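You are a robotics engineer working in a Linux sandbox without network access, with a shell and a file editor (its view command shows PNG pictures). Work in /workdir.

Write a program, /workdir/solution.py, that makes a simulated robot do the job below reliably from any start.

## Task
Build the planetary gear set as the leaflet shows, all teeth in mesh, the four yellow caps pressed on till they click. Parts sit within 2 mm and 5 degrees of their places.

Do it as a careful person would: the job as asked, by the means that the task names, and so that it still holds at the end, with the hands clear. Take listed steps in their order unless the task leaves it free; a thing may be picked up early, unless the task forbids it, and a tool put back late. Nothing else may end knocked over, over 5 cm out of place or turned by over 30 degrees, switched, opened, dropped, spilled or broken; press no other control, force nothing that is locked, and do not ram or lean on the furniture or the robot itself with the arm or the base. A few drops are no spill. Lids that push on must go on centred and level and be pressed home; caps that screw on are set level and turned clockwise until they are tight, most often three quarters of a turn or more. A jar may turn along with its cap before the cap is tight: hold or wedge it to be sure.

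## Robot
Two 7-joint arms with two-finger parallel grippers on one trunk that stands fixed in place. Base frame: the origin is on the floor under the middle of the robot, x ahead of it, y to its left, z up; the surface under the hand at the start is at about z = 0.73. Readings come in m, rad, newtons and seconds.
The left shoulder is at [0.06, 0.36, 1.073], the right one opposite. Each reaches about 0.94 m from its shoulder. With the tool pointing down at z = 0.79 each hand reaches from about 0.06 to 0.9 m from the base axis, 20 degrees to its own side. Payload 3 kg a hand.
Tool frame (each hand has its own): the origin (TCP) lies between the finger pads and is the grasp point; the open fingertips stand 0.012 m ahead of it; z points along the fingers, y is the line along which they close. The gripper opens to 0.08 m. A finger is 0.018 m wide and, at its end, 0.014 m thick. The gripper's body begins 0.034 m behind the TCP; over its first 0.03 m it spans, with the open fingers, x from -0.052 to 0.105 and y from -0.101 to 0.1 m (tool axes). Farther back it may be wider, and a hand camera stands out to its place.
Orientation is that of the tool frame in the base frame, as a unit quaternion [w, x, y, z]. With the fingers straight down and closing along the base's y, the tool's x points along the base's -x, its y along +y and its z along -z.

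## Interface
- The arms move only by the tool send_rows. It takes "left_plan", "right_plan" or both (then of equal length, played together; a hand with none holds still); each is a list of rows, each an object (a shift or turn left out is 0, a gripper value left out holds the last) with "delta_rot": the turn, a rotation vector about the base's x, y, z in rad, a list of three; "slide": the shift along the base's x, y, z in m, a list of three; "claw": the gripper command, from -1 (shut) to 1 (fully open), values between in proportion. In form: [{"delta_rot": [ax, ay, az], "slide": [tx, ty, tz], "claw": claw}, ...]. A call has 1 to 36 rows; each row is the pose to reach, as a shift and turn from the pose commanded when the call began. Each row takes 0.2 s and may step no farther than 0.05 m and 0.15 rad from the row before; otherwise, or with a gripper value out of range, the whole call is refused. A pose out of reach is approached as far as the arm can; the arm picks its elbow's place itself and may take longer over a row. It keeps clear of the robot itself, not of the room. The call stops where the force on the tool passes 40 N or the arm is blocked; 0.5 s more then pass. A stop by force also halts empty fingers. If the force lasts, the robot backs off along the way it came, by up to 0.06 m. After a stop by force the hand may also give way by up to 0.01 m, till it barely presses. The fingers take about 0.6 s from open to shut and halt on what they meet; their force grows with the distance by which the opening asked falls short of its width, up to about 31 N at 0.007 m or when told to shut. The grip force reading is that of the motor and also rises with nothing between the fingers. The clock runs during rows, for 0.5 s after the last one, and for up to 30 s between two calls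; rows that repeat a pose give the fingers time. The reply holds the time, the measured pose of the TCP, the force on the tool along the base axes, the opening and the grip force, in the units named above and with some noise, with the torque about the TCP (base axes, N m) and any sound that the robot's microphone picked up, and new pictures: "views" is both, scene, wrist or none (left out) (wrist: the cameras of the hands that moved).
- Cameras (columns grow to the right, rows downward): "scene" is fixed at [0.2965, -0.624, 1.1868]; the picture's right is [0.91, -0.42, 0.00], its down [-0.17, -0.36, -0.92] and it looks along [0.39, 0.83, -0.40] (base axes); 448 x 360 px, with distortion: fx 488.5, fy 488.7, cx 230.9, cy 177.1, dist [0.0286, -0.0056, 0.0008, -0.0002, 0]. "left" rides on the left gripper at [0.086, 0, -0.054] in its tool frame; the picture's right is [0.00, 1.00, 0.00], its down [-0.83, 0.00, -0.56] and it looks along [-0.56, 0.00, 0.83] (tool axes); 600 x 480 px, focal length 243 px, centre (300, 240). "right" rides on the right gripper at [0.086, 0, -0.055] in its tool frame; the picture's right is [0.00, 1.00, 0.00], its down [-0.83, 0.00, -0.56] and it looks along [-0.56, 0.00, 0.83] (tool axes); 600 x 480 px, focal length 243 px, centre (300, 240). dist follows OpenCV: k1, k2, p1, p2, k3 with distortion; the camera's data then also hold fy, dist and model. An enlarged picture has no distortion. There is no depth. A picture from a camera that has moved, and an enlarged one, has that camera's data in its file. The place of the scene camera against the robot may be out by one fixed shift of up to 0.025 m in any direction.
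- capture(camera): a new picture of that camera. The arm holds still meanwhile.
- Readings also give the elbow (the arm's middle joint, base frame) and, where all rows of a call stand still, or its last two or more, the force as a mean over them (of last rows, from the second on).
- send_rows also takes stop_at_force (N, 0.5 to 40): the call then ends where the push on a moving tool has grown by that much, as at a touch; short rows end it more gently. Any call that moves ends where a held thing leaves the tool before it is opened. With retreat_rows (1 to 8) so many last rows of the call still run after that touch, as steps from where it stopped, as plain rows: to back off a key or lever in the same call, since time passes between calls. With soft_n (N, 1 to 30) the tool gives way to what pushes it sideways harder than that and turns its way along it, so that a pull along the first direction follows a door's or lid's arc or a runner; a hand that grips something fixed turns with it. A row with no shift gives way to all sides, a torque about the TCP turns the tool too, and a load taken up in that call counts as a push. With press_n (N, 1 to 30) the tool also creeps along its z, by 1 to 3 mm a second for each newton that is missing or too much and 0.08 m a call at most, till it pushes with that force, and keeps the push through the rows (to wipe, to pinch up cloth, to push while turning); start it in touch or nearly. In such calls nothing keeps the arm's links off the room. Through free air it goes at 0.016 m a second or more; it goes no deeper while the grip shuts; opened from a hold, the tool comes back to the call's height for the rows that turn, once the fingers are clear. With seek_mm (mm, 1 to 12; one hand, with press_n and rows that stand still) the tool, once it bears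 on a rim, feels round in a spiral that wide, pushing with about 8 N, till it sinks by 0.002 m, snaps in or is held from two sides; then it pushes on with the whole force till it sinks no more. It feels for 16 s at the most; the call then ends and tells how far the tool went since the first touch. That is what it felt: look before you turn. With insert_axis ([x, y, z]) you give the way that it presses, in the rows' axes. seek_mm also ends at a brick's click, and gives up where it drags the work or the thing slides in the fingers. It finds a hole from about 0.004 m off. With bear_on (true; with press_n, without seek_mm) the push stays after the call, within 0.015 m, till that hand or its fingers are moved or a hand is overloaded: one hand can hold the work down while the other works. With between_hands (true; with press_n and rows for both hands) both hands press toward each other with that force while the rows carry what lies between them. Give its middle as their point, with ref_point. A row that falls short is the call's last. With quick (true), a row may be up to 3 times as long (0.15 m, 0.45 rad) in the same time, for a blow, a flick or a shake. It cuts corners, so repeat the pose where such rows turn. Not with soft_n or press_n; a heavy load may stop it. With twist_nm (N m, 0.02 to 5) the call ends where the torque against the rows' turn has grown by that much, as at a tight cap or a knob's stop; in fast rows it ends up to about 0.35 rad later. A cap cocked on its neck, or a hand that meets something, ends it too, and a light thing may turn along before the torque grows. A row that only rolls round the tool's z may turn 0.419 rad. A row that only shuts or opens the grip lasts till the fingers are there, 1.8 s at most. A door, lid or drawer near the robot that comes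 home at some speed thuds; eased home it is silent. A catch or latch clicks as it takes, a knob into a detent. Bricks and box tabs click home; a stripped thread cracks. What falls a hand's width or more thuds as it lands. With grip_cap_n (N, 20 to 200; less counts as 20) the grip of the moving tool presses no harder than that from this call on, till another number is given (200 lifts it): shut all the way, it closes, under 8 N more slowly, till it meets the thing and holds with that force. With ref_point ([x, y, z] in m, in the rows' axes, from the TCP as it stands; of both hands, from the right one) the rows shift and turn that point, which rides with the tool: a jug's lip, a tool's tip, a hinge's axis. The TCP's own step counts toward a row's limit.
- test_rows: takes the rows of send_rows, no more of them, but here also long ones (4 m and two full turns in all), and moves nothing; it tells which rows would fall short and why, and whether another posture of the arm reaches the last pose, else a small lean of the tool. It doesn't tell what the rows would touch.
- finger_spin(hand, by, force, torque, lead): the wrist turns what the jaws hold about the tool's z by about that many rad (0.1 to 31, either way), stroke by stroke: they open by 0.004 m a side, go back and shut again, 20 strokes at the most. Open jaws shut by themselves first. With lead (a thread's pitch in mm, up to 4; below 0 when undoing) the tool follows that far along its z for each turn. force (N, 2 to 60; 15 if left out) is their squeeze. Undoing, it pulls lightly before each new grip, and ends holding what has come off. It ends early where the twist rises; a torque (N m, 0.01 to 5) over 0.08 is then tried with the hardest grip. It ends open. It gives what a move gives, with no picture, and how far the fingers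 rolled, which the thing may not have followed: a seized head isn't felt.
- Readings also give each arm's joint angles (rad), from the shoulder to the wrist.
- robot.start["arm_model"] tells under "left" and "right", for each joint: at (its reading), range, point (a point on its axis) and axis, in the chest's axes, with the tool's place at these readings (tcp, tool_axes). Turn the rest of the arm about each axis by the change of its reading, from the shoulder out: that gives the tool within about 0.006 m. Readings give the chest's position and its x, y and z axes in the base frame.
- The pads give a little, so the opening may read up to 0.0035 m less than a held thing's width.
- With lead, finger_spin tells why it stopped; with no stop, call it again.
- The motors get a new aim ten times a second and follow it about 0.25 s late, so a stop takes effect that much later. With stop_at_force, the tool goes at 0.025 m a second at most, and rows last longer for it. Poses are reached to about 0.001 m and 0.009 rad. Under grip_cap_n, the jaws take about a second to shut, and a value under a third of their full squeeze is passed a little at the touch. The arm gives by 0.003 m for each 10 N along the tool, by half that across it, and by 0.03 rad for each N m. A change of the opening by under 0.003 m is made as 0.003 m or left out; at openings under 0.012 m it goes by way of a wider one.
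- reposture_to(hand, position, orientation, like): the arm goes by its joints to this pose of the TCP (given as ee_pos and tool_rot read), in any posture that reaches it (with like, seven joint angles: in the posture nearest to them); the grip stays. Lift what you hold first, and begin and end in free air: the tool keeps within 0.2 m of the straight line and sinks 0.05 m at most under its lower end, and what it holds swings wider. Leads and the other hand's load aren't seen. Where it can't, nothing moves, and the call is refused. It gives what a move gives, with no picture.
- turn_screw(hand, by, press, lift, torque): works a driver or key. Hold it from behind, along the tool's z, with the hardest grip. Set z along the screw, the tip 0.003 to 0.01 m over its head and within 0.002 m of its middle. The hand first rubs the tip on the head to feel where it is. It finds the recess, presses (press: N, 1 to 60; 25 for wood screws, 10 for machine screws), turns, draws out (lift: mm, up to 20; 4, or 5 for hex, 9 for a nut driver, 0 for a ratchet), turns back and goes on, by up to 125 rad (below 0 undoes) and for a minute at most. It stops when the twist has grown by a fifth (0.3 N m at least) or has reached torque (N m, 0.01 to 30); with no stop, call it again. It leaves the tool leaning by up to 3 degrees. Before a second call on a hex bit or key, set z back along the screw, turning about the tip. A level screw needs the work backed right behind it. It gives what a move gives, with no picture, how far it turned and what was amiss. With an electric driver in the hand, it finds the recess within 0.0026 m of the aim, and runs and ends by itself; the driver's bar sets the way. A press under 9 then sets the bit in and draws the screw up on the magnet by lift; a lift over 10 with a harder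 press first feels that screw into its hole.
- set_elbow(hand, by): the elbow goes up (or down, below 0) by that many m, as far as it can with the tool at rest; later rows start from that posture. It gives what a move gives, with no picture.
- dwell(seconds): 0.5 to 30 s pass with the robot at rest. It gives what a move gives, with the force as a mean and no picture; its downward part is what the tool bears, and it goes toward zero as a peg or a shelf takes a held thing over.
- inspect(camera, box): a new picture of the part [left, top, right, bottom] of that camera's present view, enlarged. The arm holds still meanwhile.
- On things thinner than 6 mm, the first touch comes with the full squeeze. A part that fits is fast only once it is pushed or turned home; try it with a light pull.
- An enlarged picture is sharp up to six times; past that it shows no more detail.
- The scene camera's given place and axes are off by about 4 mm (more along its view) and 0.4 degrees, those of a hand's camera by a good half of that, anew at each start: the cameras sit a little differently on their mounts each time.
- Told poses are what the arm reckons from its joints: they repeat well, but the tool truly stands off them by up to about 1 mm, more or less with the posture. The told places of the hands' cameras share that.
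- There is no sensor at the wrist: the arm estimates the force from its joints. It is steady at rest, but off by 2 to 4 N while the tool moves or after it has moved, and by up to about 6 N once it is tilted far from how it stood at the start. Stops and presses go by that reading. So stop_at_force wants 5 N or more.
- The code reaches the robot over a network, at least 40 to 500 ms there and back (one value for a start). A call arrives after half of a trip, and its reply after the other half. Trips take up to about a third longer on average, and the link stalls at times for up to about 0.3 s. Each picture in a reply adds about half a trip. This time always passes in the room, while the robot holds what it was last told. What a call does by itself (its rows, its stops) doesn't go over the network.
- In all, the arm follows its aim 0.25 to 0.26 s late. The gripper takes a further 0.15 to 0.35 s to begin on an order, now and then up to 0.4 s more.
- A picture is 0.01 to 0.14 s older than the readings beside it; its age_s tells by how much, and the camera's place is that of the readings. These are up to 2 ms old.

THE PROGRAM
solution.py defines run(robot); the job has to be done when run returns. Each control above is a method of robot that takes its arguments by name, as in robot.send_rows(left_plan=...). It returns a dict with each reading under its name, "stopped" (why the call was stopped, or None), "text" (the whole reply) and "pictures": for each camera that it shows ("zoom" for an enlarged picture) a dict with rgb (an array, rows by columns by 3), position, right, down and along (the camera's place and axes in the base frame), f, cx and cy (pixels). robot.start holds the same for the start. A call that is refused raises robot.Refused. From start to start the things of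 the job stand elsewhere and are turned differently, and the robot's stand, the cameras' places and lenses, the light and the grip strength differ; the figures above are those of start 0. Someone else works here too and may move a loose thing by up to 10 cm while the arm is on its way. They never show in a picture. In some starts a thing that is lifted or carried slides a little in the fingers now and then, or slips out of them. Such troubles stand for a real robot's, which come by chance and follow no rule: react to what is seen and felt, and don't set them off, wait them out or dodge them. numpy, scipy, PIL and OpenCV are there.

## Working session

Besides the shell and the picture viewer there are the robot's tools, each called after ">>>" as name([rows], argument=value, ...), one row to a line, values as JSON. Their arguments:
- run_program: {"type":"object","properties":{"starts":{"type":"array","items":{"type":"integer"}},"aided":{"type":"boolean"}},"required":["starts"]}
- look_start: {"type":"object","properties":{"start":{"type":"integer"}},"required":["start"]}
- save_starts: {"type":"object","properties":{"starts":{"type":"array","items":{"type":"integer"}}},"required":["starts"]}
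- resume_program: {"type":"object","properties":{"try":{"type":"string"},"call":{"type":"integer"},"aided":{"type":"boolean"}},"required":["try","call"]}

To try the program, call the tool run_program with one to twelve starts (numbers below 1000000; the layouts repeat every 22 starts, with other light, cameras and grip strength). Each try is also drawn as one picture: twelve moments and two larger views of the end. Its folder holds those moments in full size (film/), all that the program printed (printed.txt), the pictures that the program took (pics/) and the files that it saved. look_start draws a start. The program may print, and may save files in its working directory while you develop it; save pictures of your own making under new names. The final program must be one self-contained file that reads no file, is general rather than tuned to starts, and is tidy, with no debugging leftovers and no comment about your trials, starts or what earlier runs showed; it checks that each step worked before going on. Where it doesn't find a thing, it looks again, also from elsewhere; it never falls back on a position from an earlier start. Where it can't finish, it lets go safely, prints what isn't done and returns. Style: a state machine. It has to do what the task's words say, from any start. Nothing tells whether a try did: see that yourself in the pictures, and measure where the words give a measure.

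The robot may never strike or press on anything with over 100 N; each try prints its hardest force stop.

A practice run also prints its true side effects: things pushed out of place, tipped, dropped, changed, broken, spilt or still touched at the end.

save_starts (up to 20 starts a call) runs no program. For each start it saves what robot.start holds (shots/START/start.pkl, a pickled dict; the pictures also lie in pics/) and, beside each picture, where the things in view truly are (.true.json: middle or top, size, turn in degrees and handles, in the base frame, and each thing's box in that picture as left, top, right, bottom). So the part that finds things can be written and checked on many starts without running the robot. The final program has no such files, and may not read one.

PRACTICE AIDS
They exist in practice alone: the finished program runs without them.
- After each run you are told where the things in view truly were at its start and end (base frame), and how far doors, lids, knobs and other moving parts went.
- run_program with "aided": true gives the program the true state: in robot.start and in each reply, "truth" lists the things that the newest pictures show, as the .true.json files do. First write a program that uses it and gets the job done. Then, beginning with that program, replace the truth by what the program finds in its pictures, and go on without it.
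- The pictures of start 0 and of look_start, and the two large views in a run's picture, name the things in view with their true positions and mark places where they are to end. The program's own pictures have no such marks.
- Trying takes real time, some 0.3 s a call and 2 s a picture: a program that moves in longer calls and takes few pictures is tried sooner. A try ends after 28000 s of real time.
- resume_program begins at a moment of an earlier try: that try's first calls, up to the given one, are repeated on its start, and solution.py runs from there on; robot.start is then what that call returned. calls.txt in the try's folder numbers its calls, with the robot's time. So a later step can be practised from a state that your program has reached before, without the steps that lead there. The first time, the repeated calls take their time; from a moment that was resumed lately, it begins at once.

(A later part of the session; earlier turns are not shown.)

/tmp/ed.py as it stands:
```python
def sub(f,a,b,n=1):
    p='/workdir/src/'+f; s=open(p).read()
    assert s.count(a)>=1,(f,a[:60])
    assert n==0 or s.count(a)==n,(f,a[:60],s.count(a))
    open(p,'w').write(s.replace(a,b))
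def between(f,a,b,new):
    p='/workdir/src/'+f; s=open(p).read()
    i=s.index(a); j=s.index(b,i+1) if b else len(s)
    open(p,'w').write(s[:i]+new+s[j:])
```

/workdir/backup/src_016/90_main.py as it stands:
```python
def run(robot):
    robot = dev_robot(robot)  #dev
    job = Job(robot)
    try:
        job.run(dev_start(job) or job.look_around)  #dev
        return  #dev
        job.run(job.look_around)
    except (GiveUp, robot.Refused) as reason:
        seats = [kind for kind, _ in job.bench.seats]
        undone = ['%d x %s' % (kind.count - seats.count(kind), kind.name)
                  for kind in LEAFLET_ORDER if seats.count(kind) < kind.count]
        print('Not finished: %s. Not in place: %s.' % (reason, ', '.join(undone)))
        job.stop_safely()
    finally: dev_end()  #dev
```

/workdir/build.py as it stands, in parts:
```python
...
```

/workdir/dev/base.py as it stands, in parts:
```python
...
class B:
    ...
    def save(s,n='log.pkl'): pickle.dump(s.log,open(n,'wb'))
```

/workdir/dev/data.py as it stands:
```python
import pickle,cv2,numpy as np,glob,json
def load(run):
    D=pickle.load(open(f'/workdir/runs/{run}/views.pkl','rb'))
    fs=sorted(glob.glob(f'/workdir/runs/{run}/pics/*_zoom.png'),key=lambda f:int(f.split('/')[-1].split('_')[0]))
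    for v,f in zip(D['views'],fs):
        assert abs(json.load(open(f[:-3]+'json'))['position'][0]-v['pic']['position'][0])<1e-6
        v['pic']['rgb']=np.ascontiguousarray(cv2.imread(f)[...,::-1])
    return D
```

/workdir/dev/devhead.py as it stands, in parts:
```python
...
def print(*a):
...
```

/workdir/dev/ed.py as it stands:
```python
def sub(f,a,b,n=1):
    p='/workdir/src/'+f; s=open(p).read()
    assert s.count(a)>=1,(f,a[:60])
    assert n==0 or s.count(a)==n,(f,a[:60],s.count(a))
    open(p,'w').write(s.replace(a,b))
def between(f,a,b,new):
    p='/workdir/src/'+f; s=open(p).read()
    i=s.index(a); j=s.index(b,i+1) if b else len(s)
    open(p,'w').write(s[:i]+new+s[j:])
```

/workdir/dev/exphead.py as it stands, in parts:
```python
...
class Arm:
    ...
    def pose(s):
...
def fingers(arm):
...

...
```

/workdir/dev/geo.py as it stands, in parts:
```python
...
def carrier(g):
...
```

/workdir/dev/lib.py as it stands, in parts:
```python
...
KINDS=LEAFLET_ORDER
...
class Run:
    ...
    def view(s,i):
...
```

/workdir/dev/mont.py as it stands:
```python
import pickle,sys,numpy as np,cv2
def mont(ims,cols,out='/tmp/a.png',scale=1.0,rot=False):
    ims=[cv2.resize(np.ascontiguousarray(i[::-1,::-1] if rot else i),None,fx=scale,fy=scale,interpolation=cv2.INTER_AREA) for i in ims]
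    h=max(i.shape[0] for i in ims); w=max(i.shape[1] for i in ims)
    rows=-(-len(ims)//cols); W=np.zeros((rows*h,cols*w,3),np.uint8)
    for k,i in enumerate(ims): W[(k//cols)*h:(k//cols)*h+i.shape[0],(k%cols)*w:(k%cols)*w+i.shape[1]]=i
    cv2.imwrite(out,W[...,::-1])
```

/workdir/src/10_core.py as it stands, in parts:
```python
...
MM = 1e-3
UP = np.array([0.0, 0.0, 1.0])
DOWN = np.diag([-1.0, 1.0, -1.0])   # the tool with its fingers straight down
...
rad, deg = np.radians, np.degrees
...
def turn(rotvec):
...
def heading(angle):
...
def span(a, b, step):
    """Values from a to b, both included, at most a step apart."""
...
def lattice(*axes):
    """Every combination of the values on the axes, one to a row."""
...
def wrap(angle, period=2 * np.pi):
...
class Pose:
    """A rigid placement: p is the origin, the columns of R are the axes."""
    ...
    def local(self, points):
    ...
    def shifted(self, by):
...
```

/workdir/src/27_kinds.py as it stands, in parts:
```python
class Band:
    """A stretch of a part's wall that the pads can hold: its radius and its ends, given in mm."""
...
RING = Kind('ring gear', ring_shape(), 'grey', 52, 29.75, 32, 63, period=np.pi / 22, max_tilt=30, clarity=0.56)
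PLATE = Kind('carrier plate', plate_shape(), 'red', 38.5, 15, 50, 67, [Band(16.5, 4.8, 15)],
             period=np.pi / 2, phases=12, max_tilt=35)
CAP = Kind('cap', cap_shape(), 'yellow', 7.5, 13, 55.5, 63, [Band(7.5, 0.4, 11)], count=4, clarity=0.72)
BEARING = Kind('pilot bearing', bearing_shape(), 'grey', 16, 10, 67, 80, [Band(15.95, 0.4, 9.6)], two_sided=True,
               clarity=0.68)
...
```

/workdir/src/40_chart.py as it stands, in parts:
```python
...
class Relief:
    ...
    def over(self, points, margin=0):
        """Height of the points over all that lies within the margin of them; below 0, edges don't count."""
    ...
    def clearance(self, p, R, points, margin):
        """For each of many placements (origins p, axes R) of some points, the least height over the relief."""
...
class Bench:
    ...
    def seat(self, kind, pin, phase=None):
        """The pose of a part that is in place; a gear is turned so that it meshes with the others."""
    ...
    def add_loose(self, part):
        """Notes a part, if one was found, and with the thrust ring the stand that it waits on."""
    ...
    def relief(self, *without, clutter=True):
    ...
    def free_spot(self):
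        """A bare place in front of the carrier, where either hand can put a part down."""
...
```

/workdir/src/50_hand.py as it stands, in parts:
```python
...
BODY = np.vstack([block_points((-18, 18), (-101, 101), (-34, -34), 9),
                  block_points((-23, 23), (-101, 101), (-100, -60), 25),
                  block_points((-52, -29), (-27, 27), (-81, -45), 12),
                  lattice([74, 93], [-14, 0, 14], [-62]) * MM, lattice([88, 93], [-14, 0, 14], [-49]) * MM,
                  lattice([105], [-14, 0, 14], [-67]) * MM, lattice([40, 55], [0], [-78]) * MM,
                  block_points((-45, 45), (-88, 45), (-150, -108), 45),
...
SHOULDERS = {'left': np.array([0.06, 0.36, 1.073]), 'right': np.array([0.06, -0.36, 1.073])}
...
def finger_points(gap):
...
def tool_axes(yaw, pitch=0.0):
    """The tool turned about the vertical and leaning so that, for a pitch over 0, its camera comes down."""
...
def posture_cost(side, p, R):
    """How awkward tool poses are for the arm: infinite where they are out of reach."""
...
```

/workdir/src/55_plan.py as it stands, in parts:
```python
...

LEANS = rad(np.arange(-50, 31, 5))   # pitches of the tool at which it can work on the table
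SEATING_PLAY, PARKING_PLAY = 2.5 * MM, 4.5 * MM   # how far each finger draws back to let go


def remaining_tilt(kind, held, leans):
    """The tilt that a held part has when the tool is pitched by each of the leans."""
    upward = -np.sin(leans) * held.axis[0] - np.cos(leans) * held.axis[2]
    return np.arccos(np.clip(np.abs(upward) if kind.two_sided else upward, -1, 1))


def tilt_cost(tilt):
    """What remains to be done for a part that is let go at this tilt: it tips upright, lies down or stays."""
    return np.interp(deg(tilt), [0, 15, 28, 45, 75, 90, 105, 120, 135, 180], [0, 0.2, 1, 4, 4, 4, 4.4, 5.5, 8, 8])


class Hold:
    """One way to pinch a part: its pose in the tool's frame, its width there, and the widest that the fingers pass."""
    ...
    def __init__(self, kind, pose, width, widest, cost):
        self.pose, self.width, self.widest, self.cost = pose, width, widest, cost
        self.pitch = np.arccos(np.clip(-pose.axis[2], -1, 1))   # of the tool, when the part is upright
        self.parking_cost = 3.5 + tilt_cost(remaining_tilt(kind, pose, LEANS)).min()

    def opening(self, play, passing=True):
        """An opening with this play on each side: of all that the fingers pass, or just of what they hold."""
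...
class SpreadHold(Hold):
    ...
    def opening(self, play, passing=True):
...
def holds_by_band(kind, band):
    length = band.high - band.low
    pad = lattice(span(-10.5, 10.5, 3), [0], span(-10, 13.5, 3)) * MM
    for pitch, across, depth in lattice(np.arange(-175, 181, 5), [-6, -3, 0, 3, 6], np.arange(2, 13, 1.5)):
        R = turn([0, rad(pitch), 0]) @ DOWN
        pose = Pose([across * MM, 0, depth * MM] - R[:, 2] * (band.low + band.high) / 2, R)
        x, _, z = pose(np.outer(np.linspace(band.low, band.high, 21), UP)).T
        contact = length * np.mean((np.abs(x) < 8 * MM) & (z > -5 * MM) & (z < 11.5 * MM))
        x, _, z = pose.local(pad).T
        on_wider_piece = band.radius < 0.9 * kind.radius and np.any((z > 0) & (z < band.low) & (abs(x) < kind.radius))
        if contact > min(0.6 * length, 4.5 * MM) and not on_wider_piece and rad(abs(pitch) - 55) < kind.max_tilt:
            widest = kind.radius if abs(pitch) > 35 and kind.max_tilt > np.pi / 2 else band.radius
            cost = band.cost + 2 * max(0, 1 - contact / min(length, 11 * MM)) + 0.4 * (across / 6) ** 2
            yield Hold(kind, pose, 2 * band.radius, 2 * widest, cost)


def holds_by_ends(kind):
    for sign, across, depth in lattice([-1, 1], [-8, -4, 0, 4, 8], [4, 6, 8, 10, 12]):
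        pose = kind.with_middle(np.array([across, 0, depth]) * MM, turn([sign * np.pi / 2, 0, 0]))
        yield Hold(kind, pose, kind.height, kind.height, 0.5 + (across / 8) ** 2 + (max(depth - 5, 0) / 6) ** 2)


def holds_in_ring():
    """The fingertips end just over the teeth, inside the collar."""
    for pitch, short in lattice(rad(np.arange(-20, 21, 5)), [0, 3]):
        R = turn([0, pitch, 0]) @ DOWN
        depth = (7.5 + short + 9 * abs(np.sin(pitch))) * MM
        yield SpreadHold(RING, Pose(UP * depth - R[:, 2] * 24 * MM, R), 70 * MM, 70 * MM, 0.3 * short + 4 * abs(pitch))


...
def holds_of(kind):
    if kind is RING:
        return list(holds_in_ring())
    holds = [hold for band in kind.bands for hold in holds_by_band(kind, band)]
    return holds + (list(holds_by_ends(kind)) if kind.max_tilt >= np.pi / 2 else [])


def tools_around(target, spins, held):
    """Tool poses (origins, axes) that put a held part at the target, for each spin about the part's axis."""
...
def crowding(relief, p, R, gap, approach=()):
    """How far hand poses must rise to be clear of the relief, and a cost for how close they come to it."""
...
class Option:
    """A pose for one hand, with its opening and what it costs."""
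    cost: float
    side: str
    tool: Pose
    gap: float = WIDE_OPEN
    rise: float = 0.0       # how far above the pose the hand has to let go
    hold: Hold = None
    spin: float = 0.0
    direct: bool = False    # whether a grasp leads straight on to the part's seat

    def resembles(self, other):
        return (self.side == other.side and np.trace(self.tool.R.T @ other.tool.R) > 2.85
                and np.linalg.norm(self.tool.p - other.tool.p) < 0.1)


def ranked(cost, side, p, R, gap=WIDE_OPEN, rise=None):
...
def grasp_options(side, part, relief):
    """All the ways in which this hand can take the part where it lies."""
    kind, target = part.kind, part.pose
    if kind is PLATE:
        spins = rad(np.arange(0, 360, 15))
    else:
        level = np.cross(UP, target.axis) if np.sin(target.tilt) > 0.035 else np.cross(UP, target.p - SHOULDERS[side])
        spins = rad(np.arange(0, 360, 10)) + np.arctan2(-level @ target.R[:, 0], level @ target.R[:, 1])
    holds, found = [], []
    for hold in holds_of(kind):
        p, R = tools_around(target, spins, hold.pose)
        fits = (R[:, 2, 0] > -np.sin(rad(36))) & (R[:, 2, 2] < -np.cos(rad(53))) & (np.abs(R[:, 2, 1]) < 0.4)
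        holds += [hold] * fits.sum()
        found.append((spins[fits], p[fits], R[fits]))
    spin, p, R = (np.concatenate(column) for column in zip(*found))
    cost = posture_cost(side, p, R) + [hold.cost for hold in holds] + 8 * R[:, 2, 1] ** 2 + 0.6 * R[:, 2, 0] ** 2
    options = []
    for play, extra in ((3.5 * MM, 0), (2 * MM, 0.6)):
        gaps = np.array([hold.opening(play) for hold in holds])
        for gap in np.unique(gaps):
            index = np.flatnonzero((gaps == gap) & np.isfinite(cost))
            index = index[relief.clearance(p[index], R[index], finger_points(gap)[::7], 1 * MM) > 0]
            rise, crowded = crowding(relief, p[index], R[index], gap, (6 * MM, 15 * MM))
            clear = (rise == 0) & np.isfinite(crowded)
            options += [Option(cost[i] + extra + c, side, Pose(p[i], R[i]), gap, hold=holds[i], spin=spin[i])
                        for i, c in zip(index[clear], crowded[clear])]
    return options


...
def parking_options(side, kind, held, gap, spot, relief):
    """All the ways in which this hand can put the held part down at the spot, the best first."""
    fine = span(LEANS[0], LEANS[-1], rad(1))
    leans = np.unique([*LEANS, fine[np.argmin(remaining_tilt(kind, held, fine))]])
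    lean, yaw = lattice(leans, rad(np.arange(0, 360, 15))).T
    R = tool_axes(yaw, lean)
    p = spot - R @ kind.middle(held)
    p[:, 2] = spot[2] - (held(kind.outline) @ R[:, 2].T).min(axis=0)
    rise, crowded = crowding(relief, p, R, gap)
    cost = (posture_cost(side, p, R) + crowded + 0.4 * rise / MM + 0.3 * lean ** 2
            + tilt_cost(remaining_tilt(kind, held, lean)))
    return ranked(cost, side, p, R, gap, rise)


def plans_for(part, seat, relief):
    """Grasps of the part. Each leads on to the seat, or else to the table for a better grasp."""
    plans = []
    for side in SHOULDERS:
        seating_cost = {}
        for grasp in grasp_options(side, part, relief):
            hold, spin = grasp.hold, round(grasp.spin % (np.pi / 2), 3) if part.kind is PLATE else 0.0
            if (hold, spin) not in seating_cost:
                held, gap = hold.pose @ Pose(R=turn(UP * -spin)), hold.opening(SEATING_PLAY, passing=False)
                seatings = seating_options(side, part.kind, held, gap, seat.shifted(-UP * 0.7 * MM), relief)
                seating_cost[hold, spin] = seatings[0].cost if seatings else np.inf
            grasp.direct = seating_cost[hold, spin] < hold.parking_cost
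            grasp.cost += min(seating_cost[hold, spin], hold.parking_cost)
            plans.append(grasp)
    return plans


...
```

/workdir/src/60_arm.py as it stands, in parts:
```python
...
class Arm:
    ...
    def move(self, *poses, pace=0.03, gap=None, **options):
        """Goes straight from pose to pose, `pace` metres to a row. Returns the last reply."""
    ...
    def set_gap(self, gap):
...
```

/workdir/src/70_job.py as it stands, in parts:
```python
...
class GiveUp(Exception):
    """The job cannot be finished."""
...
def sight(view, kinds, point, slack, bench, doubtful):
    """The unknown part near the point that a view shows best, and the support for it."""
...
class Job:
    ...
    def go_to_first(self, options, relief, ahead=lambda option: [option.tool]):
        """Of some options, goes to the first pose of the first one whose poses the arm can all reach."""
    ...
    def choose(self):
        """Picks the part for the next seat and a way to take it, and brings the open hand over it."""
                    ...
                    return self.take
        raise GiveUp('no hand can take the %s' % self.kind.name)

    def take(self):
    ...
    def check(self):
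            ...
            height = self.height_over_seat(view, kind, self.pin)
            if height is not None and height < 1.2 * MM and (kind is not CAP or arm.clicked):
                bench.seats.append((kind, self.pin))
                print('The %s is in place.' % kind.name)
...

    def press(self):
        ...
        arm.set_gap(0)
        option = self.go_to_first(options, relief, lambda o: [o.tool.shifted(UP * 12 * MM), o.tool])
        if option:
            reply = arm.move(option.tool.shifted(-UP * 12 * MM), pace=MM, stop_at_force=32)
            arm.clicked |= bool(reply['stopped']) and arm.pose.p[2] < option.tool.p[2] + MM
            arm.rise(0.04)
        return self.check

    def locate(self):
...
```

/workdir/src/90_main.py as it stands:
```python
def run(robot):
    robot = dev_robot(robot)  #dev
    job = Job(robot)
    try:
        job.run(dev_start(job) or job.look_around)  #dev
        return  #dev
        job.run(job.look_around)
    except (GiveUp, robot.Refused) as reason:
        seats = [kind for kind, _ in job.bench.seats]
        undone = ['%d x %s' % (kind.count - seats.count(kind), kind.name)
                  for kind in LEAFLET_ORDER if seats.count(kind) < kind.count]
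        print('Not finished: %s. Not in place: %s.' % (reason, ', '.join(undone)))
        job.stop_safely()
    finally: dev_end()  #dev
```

```bash
cd /workdir/dev; cat > e1.py <<'EOF'
from ed import *
P='/workdir/src/55_plan.py'; J='/workdir/src/70_job.py'; K='/workdir/src/27_kinds.py'
sub(K,'''[Band(16.5, 4.8, 15)],
             period=np.pi / 2, phases=12, max_tilt=35)''','''[Band(16.5, 4.8, 15)],
             period=np.pi / 2, phases=12)''')
sub(P,'''LEANS = rad(np.arange(-50, 31, 5))   # pitches of the tool at which it can work on the table
SEATING_PLAY, PARKING_PLAY = 2.5 * MM, 4.5 * MM   # how far each finger draws back to let go

''','''SEATING_PLAY, PARKING_PLAY = 2.5 * MM, 4.5 * MM   # how far each finger draws back to let go
SHOVE = 30 * MM                                   # how far a part is pushed out of a tight place


def parking_leans(kind):
    """The pitches at which the tool can put a part on the table; a plate on edge keeps the hand well above it."""
    return rad(np.arange(-85, 61, 5) if kind is PLATE else np.arange(-50, 31, 5))

''')
sub(P,'''def tilt_cost(tilt):
    """What remains to be done for a part that is let go at this tilt: it tips upright, lies down or stays."""
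''','''def tilt_cost(kind, tilt):
    """What remains to be done for a part that is let go at this tilt: it tips upright, lies down or stays."""
    if kind is PLATE:
        return np.interp(deg(tilt), [0, 15, 60, 72, 80], [0, 0.2, 1, 2, 8])
''')
sub(P,'''to let go

    def __init__(self, kind, pose, width, widest, cost):
        self.pose, self.width, self.widest, self.cost = pose, width, widest, cost
''','''to let go

    def __init__(self, kind, pose, width, widest, cost, period=0.0):
        self.pose, self.width, self.widest, self.cost = pose, width, widest, cost
        self.period = period   # the turn about the part's axis after which it can be had again; 0: any
''')
sub(P,'tilt_cost(remaining_tilt(kind, pose, LEANS)).min()','tilt_cost(kind, remaining_tilt(kind, pose, parking_leans(kind))).min()')
sub(P,'''    for pitch, across, depth in lattice(np.arange(-175, 181, 5), [-6, -3, 0, 3, 6], np.arange(2, 13, 1.5)):
''','''    steepest = 85 if kind is PLATE else 140 if kind.two_sided else 180
    for pitch, across, depth in lattice(np.arange(-175, 181, 5), [-6, -3, 0, 3, 6], np.arange(2, 13, 1.5)):
''')
sub(P,'''and not on_wider_piece and rad(abs(pitch) - 55) < kind.max_tilt:
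            widest = kind.radius if abs(pitch) > 35 and kind.max_tilt > np.pi / 2 else band.radius
''','''and not on_wider_piece and abs(pitch) <= steepest:
            widest = kind.radius if abs(pitch) > 35 and steepest == 180 else band.radius
''')
sub(P,'''    for sign, across, depth in lattice([-1, 1], [-8, -4, 0, 4, 8], [4, 6, 8, 10, 12]):
''','''    shallowest = max(12, kind.bands[0].radius / MM + 5)
    for sign, across, depth in lattice([-1, 1], [-8, -4, 0, 4, 8], np.arange(4, shallowest + 0.1, 2)):
''')
sub(P,'''def holds_in_ring():''','''def holds_by_arm():
    """For a plate that lies upside down: the pads pinch the end of an arm, so that it can be turned over."""
    for sign, pitch, depth in lattice([-1, 1], np.arange(100, 156, 5), [4, 7]):
        R = turn([0, sign * rad(pitch), 0]) @ DOWN
        end = np.array([-28.5 * np.sign(R[2, 0]), 0, 2.4]) * MM
        yield Hold(PLATE, Pose(UP * depth * MM - R @ end, R), 17 * MM, 17 * MM, depth / 10, PLATE.period)


def holds_in_ring():''')
sub(P,'''    return holds + (list(holds_by_ends(kind)) if kind.max_tilt >= np.pi / 2 else [])''','''    return holds + list(holds_by_arm() if kind is PLATE else holds_by_ends(kind))''')
sub(P,'''        holds += [hold] * fits.sum()
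''','''        if hold.period:
            fits &= np.abs(wrap(spins, hold.period)) < rad(1)
        holds += [hold] * fits.sum()
''')
sub(P,'''    fine = span(LEANS[0], LEANS[-1], rad(1))
    leans = np.unique([*LEANS, fine[np.argmin(remaining_tilt(kind, held, fine))]])
''','''    leans = parking_leans(kind)
    fine = span(leans[0], leans[-1], rad(1))
    leans = np.unique([*leans, fine[np.argmin(remaining_tilt(kind, held, fine))]])
''')
sub(P,'+ tilt_cost(remaining_tilt(kind, held, lean)))','+ tilt_cost(kind, remaining_tilt(kind, held, lean)))')
sub(P,'''def plans_for(''','''def shoving_options(side, part, relief):
    """Poses from which the shut fingers can push the part along the tool's x into more room, the best first."""
    yaw, aside, lift = lattice(rad(np.arange(0, 360, 10)), span(-12, 12, 4) * MM, [0.2, 0.5]).T
    R = tool_axes(yaw)
    ahead, outline = R[:, :, 0], part.outline
    p = part.middle - ahead * (part.kind.size + 13 * MM) + R[:, :, 1] * aside[:, None]
    p[:, 2] = outline[:, 2].min() + lift * np.ptp(outline[:, 2]) + 12 * MM
    cost = posture_cost(side, p, R) + np.abs(aside) / (12 * MM) + lift
    unturned = np.broadcast_to(np.eye(3), R.shape)
    for travel in span(0, SHOVE, 5 * MM):
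        rise, crowded = crowding(relief, p + ahead * travel, R, 0)
        blocked = (rise > 0) | (relief.clearance(ahead * travel, unturned, outline, -2 * MM) < -2 * MM)
        cost += np.where(blocked, np.inf, crowded / 4)
    for room in (5 * MM, 10 * MM, 20 * MM):
        cost += relief.clearance(ahead * SHOVE, unturned, outline, room) < -2 * MM
    return ranked(cost, side, p, R, 0)


def plans_for(''')
sub(J,'''        raise GiveUp('no hand can take the %s' % self.kind.name)
''','''        return self.shove

    def shove(self):
        """Pushes a part that no hand can take out of its tight place, with the shut fingers."""
        bench, part = self.bench, self.part
        options = [option for side in SHOULDERS for option in shoving_options(side, part, bench.relief(part))]
        options.sort(key=lambda option: option.cost)
        option = self.go_to_first(options, bench.relief(), lambda o: [o.tool.shifted(UP * 50 * MM), o.tool])
        if option is None:
            raise GiveUp('no hand can take the %s' % self.kind.name)
        arm, way = self.arm, option.tool.R[:, 0] * SHOVE
        bench.loose.remove(part)
        self.last_seen = part.middle + 0.8 * way
        arm.set_gap(0)
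        arm.move(option.tool, option.tool.shifted(way), pace=4 * MM, stop_at_force=10)
        arm.rise(0.05)
        return self.locate
''')
sub(J,'''            if height is not None and height < 1.2 * MM and (kind is not CAP or arm.clicked):
''','''            if height is not None and (height < 2 * MM and arm.clicked if kind is CAP else height < 1.2 * MM):
''')
sub(J,'''        option = self.go_to_first(options, relief, lambda o: [o.tool.shifted(UP * 12 * MM), o.tool])
        if option:
            reply = arm.move(option.tool.shifted(-UP * 12 * MM), pace=MM, stop_at_force=32)
            arm.clicked |= bool(reply['stopped']) and arm.pose.p[2] < option.tool.p[2] + MM
            arm.rise(0.04)
''','''        option = self.go_to_first(options, relief, lambda o: [o.tool.shifted(UP * 12 * MM), o.tool])
        if option:
            arm.move(option.tool.shifted(UP * 4 * MM), pace=2 * MM, stop_at_force=10)
            arm.move(*[arm.pose] * 20, press_n=24)
            arm.clicked |= arm.pose.p[2] < option.tool.p[2] + 0.3 * MM
            arm.rise(0.05)
''')
EOF
python3 e1.py; cat > t22.py <<'EOF'
from lib import *
def show(o): return '%s c%.1f lean %.0f p %s gap %.1f'%(o.side,o.cost,-deg(np.arctan2(o.tool.R[2,0],-o.tool.R[2,2])),o.tool.p*1e3,o.gap*1e3)
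B=Run('016_start8').bench(552); p=[p for p in B.loose if p.kind is CAP][0]
for cl in (True,False):
  for side in SHOULDERS:
    O=shoving_options(side,p,B.relief(p,clutter=cl)); print(len(O),[(show(o),B.carrier.pose.R.T@o.tool.R[:,0]) for o in O[:2]])
B=Run('016_start3').bench(623); p=[p for p in B.loose if p.kind is BEARING][0]
P=sorted(plans_for(p,B.seat(BEARING,None),B.relief(p)),key=lambda o:o.cost); print(len(P),[(show(o),o.hold.pose.p) for o in P[:3]])
r=Run('016_start9'); B=r.bench(500); p,s=sight(r.view(135),[PLATE],np.array([.73476,.13927,.75007]),0.024,B,[])
B.add_loose(p)
P=sorted(plans_for(p,B.seat(PLATE,None),B.relief(p)),key=lambda o:o.cost); print(len(P))
for o in P[:8]:
    print(show(o),deg(o.hold.pitch))
    for q in parking_options(o.side,PLATE,o.hold.pose,o.hold.opening(PARKING_PLAY),B.free_spot(),B.relief(p))[:2]: print('    park',show(q),'rise',q.rise,'tilt %.0f'%deg((q.tool@o.hold.pose).tilt),q.tool.axis)
print({k.name:len(holds_of(k)) for k in KINDS})
EOF
python3 t22.py
```

```text
Traceback (most recent call last):
  File "/workdir/dev/e1.py", line 3, in <module>
    sub(K,'''[Band(16.5, 4.8, 15)],
    ~~~^^^^^^^^^^^^^^^^^^^^^^^^^^^^
  File "/workdir/dev/ed.py", line 2, in sub
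    p='/workdir/src/'+f; s=open(p).read()
                           ~~~~^^^
FileNotFoundError: [Errno 2] No such file or directory: '/workdir/src//workdir/src/27_kinds.py'
Traceback (most recent call last):
  File "/workdir/dev/t22.py", line 6, in <module>
    O=shoving_options(side,p,B.relief(p,clutter=cl)); print(len(O),[(show(o),B.carrier.pose.R.T@o.tool.R[:,0]) for o in O[:2]])
      ^^^^^^^^^^^^^^^
NameError: name 'shoving_options' is not defined. Did you mean: 'seating_options'?
```

```bash
cd /workdir/dev; sed -i "s#'/workdir/src/#'#g" e1.py; python3 e1.py && python3 t22.py
```

```text
0 []
0 []
0 []
0 []
103 [('left c14.4 lean -20 p [560.83 156.54 809.5 ] gap 17.0', array([-0.  , -0.01,  0.02])), ('left c14.4 lean 20 p [560.83 156.54 809.5 ] gap 17.0', array([0.  , 0.01, 0.02])), ('left c14.7 lean -30 p [560.88 156.87 810.81] gap 17.0', array([-0.01, -0.01,  0.02]))]
   examine [734.76 139.27 750.07] carrier plate [(0.78, 170, np.float64(-0.5)), (0.78, 170, np.float64(-0.5)), (0.78, 170, np.float64(-0.5)), (0.78, 170, np.float64(-0.5))]
0
{'thrust ring': 2075, 'sun gear': 3261, 'bush': 2933, 'planet gear': 2096, 'ring gear': 18, 'carrier plate': 120, 'cap': 2604, 'pilot bearing': 2049}
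```

```bash
cd /workdir/dev; cat > t23.py <<'EOF'
from lib import *
r=Run('016_start9'); B=r.bench(500); p,s=sight(r.view(135),[PLATE],np.array([.73476,.13927,.75007]),0.024,B,[])
B.add_loose(p); rel=B.relief(p,clutter=False)
print(B.carrier.pose.p,deg(B.carrier.pose.yaw),p.pose.R)
for k in range(4): e=p.pose(heading(k*np.pi/2)*.0285+UP*.0024); print('arm',k,e*1e3,rel.over(e)*1e3)
for h in holds_by_arm():
    spins=np.arange(4)*np.pi/2
    P,R=tools_around(p.pose,spins,h.pose)
    fits=(R[:, 2, 0] > -np.sin(rad(36))) & (R[:, 2, 2] < -np.cos(rad(53))) & (np.abs(R[:, 2, 1]) < 0.4)
    for i in np.flatnonzero(fits):
        c=[posture_cost(s,P[i:i+1],R[i:i+1])[0] for s in SHOULDERS]
        if np.isfinite(c).any(): print('%.0f'%deg(h.pitch),'lean %.0f'%-deg(np.arcsin(R[i,2,0])),R[i,:,2],np.round(c,1),'f %.1f b %.1f'%(rel.clearance(P[i:i+1],R[i:i+1],finger_points(.021),1*MM)[0]*1e3,rel.clearance(P[i:i+1],R[i:i+1],BODY,4*MM)[0]*1e3))
im=r.view(135).rgb; Image.fromarray(im).save('/tmp/a.png')
EOF
python3 t23.py
```

```text
   examine [734.76 139.27 750.07] carrier plate [(0.78, 170, np.float64(-0.5)), (0.78, 170, np.float64(-0.5)), (0.78, 170, np.float64(-0.5)), (0.78, 170, np.float64(-0.5))]
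[0.69 0.04 0.73] -63.53671514628039 [[-0.98 -0.15 -0.15]
 [-0.14  0.99 -0.08]
 [ 0.16 -0.05 -0.99]]
arm 0 [706.01 135.12 749.36] 4.123726671800165
arm 1 [729.47 167.35 743.37] 4.3689814593527165
arm 2 [761.7  143.33 740.37] 10.372192264703205
arm 3 [738.24 111.1  746.36] 16.35967597202359
135 lean 36 [ 0.59  0.05 -0.81] [0.3 0.5] f -26.0 b -35.9
135 lean 36 [ 0.59  0.05 -0.81] [0.3 0.5] f -23.5 b -33.5
140 lean 31 [ 0.51  0.03 -0.86] [0.1 0.5] f -24.0 b -32.8
140 lean 31 [ 0.51  0.03 -0.86] [0.1 0.5] f -21.5 b -30.2
145 lean 26 [ 0.44  0.02 -0.9 ] [0.  0.5] f -22.2 b -29.8
145 lean 26 [ 0.44  0.02 -0.9 ] [0.  0.5] f -19.5 b -27.1
150 lean 21 [ 0.36  0.01 -0.93] [0.  0.5] f -20.6 b -27.1
150 lean 33 [-0.05 -0.56 -0.83] [0.1 inf] f -11.0 b -4.0
150 lean 21 [ 0.36  0.01 -0.93] [0.  0.5] f -17.8 b -24.3
150 lean 33 [-0.05 -0.56 -0.83] [0.1 inf] f -8.5 b -1.6
155 lean 16 [ 0.28 -0.01 -0.96] [0.  0.6] f -5.5 b -24.5
155 lean 28 [-0.07 -0.49 -0.87] [0.1 inf] f -10.6 b 5.2
155 lean 16 [ 0.28 -0.01 -0.96] [0.  0.6] f -2.6 b -21.7
155 lean 28 [-0.07 -0.49 -0.87] [0.1 inf] f -8.0 b 7.8
120 lean -51 [ 0.77  0.09 -0.63] [inf 1.3] f -32.3 b -45.7
120 lean -51 [ 0.77  0.09 -0.63] [inf 1.3] f -30.4 b -37.3
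125 lean -46 [ 0.72  0.07 -0.69] [1.7 1.2] f -30.1 b -42.6
125 lean -46 [ 0.72  0.07 -0.69] [1.8 1.2] f -28.0 b -38.3
130 lean -41 [ 0.65  0.06 -0.75] [1.3 1.1] f -28.0 b -39.2
130 lean -41 [ 0.65  0.06 -0.75] [1.3 1.1] f -25.7 b -36.9
135 lean -36 [ 0.59  0.05 -0.81] [0.9 1.1] f -26.0 b -35.9
135 lean -36 [ 0.59  0.05 -0.81] [0.9 1.1] f -23.5 b -33.5
140 lean -31 [ 0.51  0.03 -0.86] [0.7 1.1] f -24.0 b -32.8
140 lean -31 [ 0.51  0.03 -0.86] [0.7 1.1] f -21.5 b -30.2
145 lean -26 [ 0.44  0.02 -0.9 ] [0.6 1.1] f -22.2 b -29.8
145 lean -26 [ 0.44  0.02 -0.9 ] [0.6 1.1] f -19.5 b -27.1
150 lean -21 [ 0.36  0.01 -0.93] [0.6 1.1] f -20.6 b -27.1
150 lean -21 [ 0.36  0.01 -0.93] [0.6 1.1] f -17.8 b -24.3
155 lean -22 [-0.2   0.35 -0.92] [0.6 inf] f -20.3 b -17.0
155 lean -16 [ 0.28 -0.01 -0.96] [0.6 1.2] f -5.5 b -24.5
155 lean -22 [-0.2   0.35 -0.92] [0.6 inf] f -18.8 b -14.2
155 lean -16 [ 0.28 -0.01 -0.96] [0.6 1.2] f -2.6 b -21.7
```

View /tmp/a.png

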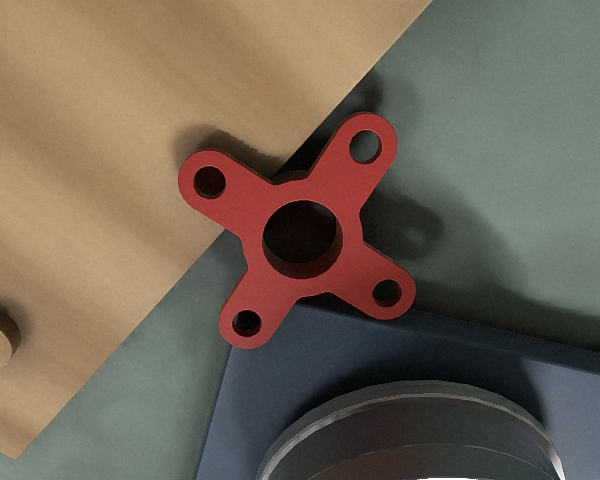

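```bash
cd /workdir/dev; cat > e2.py <<'EOF'
from ed import *
P='55_plan.py'; J='70_job.py'
sub(P,'''np.arange(100, 156, 5), [4, 7]):''','''np.arange(100, 201, 5), [4, 7, 10]):''')
sub(P,'''        end = np.array([-28.5 * np.sign(R[2, 0]), 0, 2.4]) * MM
''','''        end = np.array([-28.5 * sign, 0, 2.4]) * MM
''')
sub(P,'''    direct: bool = False    # whether a grasp leads straight on to the part's seat
''','''    direct: bool = False    # whether a grasp leads straight on to the part's seat
    way: np.ndarray = None  # where a shove goes from the pose
''')
between(P,'def shoving_options','def plans_for(','''def shoving_options(side, part, relief):
    """All the ways in which this hand's shut fingers can push the part into more room."""
    yaw, quarter, aside, lift = lattice(rad(np.arange(0, 360, 10)), range(4), span(-8, 8, 4) * MM, [0.2, 0.5]).T
    R, outline = tool_axes(yaw), part.outline
    ahead = turn(np.outer(yaw + quarter * np.pi / 2, UP))[:, :, 0]
    behind = part.kind.size + np.where(quarter % 2, 20 * MM, 13 * MM)
    p = part.middle - ahead * behind[:, None] + np.cross(UP, ahead) * aside[:, None]
    p[:, 2] = outline[:, 2].min() + lift * np.ptp(outline[:, 2]) + 12 * MM
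    cost = posture_cost(side, p, R) + np.abs(aside) / (8 * MM) + lift

    def meets(travel, margin):
        return relief.over(outline[::3] + travel * ahead[:, None], margin).min(axis=1) < -2 * MM

    for travel in span(0, SHOVE, 5 * MM):
        rise, crowded = crowding(relief, p + travel * ahead, R, 0)
        cost += np.where((rise > 0) | meets(travel, -2 * MM), np.inf, crowded / 4)
    cost += sum(meets(SHOVE, room) for room in (5 * MM, 10 * MM, 20 * MM))
    return [Option(cost[i], side, Pose(p[i], R[i]), way=SHOVE * ahead[i]) for i in np.flatnonzero(np.isfinite(cost))]


''')
sub(J,'''        arm, way = self.arm, option.tool.R[:, 0] * SHOVE
        bench.loose.remove(part)
        self.last_seen = part.middle + 0.8 * way
        arm.set_gap(0)
        arm.move(option.tool, option.tool.shifted(way), pace=4 * MM, stop_at_force=10)
        arm.rise(0.05)
''','''        bench.loose.remove(part)
        self.last_seen = part.middle + 0.8 * option.way
        self.arm.set_gap(0)
        self.arm.move(option.tool, option.tool.shifted(option.way), pace=4 * MM, stop_at_force=10)
        self.arm.rise(0.05)
''')
EOF
python3 e2.py; grep -n "def shoving_options\|def plans_for" ../src/55_plan.py; sed -i 's/O=shoving_options(side,p,B.relief(p,clutter=cl));/O=sorted(shoving_options(side,p,B.relief(p,clutter=cl)),key=lambda o:o.cost);/; s/@o.tool.R\[:,0\]/@o.way/' t22.py; time python3 t22.py; python3 -c "
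from lib import *
for h in list(holds_by_arm())[::12]: print(deg(h.pitch), h.pose.local([0,0,0]), h.pose.R[2])"
```

```text
217:def shoving_options(side, part, relief):
237:def plans_for(part, seat, relief):
0 []
0 []
0 []
0 []
103 [('left c14.4 lean -20 p [560.83 156.54 809.5 ] gap 17.0', array([-0.  , -0.01,  0.02])), ('left c14.4 lean 20 p [560.83 156.54 809.5 ] gap 17.0', array([0.  , 0.01, 0.02])), ('left c14.7 lean -30 p [560.88 156.87 810.81] gap 17.0', array([-0.01, -0.01,  0.02]))]
   examine [734.76 139.27 750.07] carrier plate [(0.78, 170, np.float64(-0.5)), (0.78, 170, np.float64(-0.5)), (0.78, 170, np.float64(-0.5)), (0.78, 170, np.float64(-0.5))]
10
left c12.8 lean -4 p [706.64 135.75 759.32] gap 24.0 175.00000000000009
    park left c8.0 lean -0 p [430.24  39.76 756.47] gap 26.0 rise 0.0 tilt 175 [ 0.  0. -1.]
    park left c8.0 lean 5 p [429.23  40.77 752.56] gap 26.0 rise 0.0 tilt 180 [ 0.06 -0.06 -1.  ]
left c12.9 lean -9 p [707.49 135.88 759.22] gap 24.0 180.0
    park left c8.0 lean -0 p [429.85  40.15 752.6 ] gap 26.0 rise 0.0 tilt 180 [ 0.  0. -1.]
    park left c8.0 lean 5 p [428.99  41.01 751.47] gap 26.0 rise 0.0 tilt 175 [ 0.06 -0.06 -1.  ]
left c13.1 lean -4 p [706.64 135.75 759.32] gap 21.0 175.00000000000009
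    park left c8.0 lean -0 p [430.24  39.76 756.47] gap 26.0 rise 0.0 tilt 175 [ 0.  0. -1.]
    park left c8.0 lean 5 p [429.23  40.77 752.56] gap 26.0 rise 0.0 tilt 180 [ 0.06 -0.06 -1.  ]
left c13.4 lean 3 p [739.72 111.86 756.22] gap 24.0 180.0
    park left c8.0 lean -0 p [470.15  -0.15 752.6 ] gap 26.0 rise 0.0 tilt 180 [ 0.  0. -1.]
    park left c8.0 lean 5 p [469.15   0.85 756.44] gap 26.0 rise 0.0 tilt 175 [ 0.06 -0.06 -1.  ]
left c13.5 lean -9 p [707.49 135.88 759.22] gap 21.0 180.0
    park left c8.0 lean -0 p [429.85  40.15 752.6 ] gap 26.0 rise 0.0 tilt 180 [ 0.  0. -1.]
    park left c8.0 lean 5 p [428.99  41.01 751.47] gap 26.0 rise 0.0 tilt 175 [ 0.06 -0.06 -1.  ]
left c13.5 lean 4 p [706.64 135.75 759.32] gap 24.0 175.00000000000009
    park left c8.0 lean -0 p [469.76   0.24 756.47] gap 26.0 rise 0.0 tilt 175 [ 0.  0. -1.]
    park left c8.0 lean 5 p [468.6    1.4  760.18] gap 26.0 rise 0.0 tilt 170 [ 0.06 -0.06 -1.  ]
left c13.5 lean 9 p [707.49 135.88 759.22] gap 24.0 180.0
    park left c8.0 lean -0 p [470.15  -0.15 752.6 ] gap 26.0 rise 0.0 tilt 180 [ 0.  0. -1.]
    park left c8.0 lean 5 p [469.15   0.85 756.44] gap 26.0 rise 0.0 tilt 175 [ 0.06 -0.06 -1.  ]
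left c13.7 lean 3 p [739.72 111.86 756.22] gap 21.0 180.0
    park left c8.0 lean -0 p [470.15  -0.15 752.6 ] gap 26.0 rise 0.0 tilt 180 [ 0.  0. -1.]
    park left c8.0 lean 5 p [469.15   0.85 756.44] gap 26.0 rise 0.0 tilt 175 [ 0.06 -0.06 -1.  ]
{'thrust ring': 2075, 'sun gear': 3261, 'bush': 2933, 'planet gear': 2096, 'ring gear': 18, 'carrier plate': 198, 'cap': 2604, 'pilot bearing': 2049}
100.0 [0.03 0.   0.  ] [-0.98  0.    0.17]
119.99999999999999 [0.03 0.   0.  ] [-0.87  0.    0.5 ]
140.0 [ 0.03  0.   -0.  ] [-0.64  0.    0.77]
159.99999999999997 [ 0.03  0.   -0.  ] [-0.34  0.    0.94]
180.0 [ 0.03  0.   -0.  ] [-0.  0.  1.]
160.00000000000003 [ 0.03  0.   -0.  ] [0.34 0.   0.94]
115.0 [-0.03  0.    0.  ] [0.91 0.   0.42]
135.0 [-0.03  0.   -0.  ] [0.71 0.   0.71]
154.99999999999997 [-0.03  0.   -0.  ] [0.42 0.   0.91]
175.00000000000009 [-0.03  0.   -0.  ] [0.09 0.   1.  ]
165.0 [-0.03  0.   -0.  ] [-0.26  0.    0.97]
real	0m14.408s
user	0m14.216s
sys	0m0.188s
```

```bash
cd /workdir/dev; cat > e3.py <<'EOF'
from ed import *
P='55_plan.py'; J='70_job.py'
between(P,'def shoving_options','    def meets(','''def shoving_options(side, part, relief):
    """All the ways in which the back of a shut finger of this hand can push the part into more room."""
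    yaw, lean, sign, aside, lift = lattice(rad(np.arange(0, 360, 10)), rad([-30, -15, 0, 15]), [-1, 1],
                                           span(-8, 8, 4) * MM, [0.2, 0.5]).T
    R, outline = tool_axes(yaw, lean), part.outline
    ahead = R[:, :, 1] * sign[:, None]
    tips = part.middle - ahead * (part.kind.size + 20 * MM) + np.cross(UP, ahead) * aside[:, None]
    tips[:, 2] = outline[:, 2].min() + lift * np.ptp(outline[:, 2])
    p = tips - 12 * MM * R[:, :, 2]
    cost = posture_cost(side, p, R) + np.abs(aside) / (8 * MM) + lift + lean ** 2

''')
EOF
python3 e3.py; time python3 t22.py | head -4
```

```text
2 [('left c4.6 lean -15 p [684.25  -9.08 748.83] gap 80.0', array([0.  , 0.03, 0.  ])), ('left c4.6 lean -15 p [682.25  -5.61 748.83] gap 80.0', array([0.  , 0.03, 0.  ]))]
14 [('right c4.8 lean -15 p [684.25  -9.08 748.83] gap 80.0', array([0.  , 0.03, 0.  ])), ('right c4.8 lean 15 p [684.25  -9.08 748.83] gap 80.0', array([0.  , 0.03, 0.  ]))]
2 [('left c4.6 lean -15 p [684.25  -9.08 748.83] gap 80.0', array([0.  , 0.03, 0.  ])), ('left c4.6 lean -15 p [682.25  -5.61 748.83] gap 80.0', array([0.  , 0.03, 0.  ]))]
14 [('right c4.8 lean -15 p [684.25  -9.08 748.83] gap 80.0', array([0.  , 0.03, 0.  ])), ('right c4.8 lean 15 p [684.25  -9.08 748.83] gap 80.0', array([0.  , 0.03, 0.  ]))]
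real	0m15.515s
user	0m15.299s
sys	0m0.196s
```

```bash
cd /workdir; python3 build.py resume 016_start9 500
```

```text
(no output)
```

>>> resume_program(try="016_start9", call=500)

```text
start 9: the program ran to its end; ended at 1003 s after 161 calls; force stops 0; side effects: none; picture: runs/020_start9/film.png
truly, at the start (base frame, m): planet carrier middle [0.687, 0.044, 0.77], turned -63.0 degrees; thrust ring middle [0.64, 0.19, 0.749], turned -90.0 degrees; sun gear middle [0.702, 0.322, 0.754], turned 106.0 degrees; ring gear middle [0.844, 0.348, 0.752], turned 13.0 degrees; carrier plate middle [0.758, 0.208, 0.746], turned 101.0 degrees; pilot bearing middle [0.617, 0.269, 0.744], turned -12.0 degrees; flanged bush middle [0.764, -0.238, 0.748], turned -82.0 degrees; planet gear middle [0.805, -0.125, 0.746], turned -174.0 degrees; flanged bush middle [0.789, -0.17, 0.748], turned -83.0 degrees; planet gear middle [0.825, -0.269, 0.746], turned 119.0 degrees; flanged bush middle [0.671, -0.223, 0.748], turned 171.0 degrees; planet gear middle [0.611, -0.078, 0.743], turned -105.0 degrees; flanged bush middle [0.576, -0.237, 0.739], turned -170.0 degrees; planet gear middle [0.597, -0.18, 0.746], turned 141.0 degrees; retaining cap middle [0.617, -0.326, 0.745], turned 44.0 degrees; retaining cap middle [0.751, -0.149, 0.745], turned -84.0 degrees
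truly, at the end (base frame, m): planet carrier middle [0.687, 0.044, 0.77], turned -63.0 degrees; thrust ring middle [0.687, 0.044, 0.764], turned -167.0 degrees; sun gear middle [0.687, 0.044, 0.781], turned 96.0 degrees; ring gear middle [0.687, 0.045, 0.777], turned 1.0 degrees; carrier plate middle [0.687, 0.044, 0.788], turned -154.0 degrees; pilot bearing middle [0.687, 0.044, 0.802], turned -27.0 degrees; flanged bush middle [0.701, 0.018, 0.771], turned -47.0 degrees; planet gear middle [0.701, 0.018, 0.773], turned -79.0 degrees; flanged bush middle [0.674, 0.071, 0.771], turned 9.0 degrees; planet gear middle [0.714, 0.058, 0.773], turned 142.0 degrees; flanged bush middle [0.714, 0.058, 0.771], turned -164.0 degrees; planet gear middle [0.66, 0.031, 0.773], turned -169.0 degrees; flanged bush middle [0.66, 0.031, 0.771], turned -140.0 degrees; planet gear middle [0.674, 0.071, 0.773], turned 76.0 degrees; retaining cap middle [0.66, 0.031, 0.792], turned 67.0 degrees; retaining cap middle [0.673, 0.071, 0.792], turned 13.0 degrees
The gear set is built.
```

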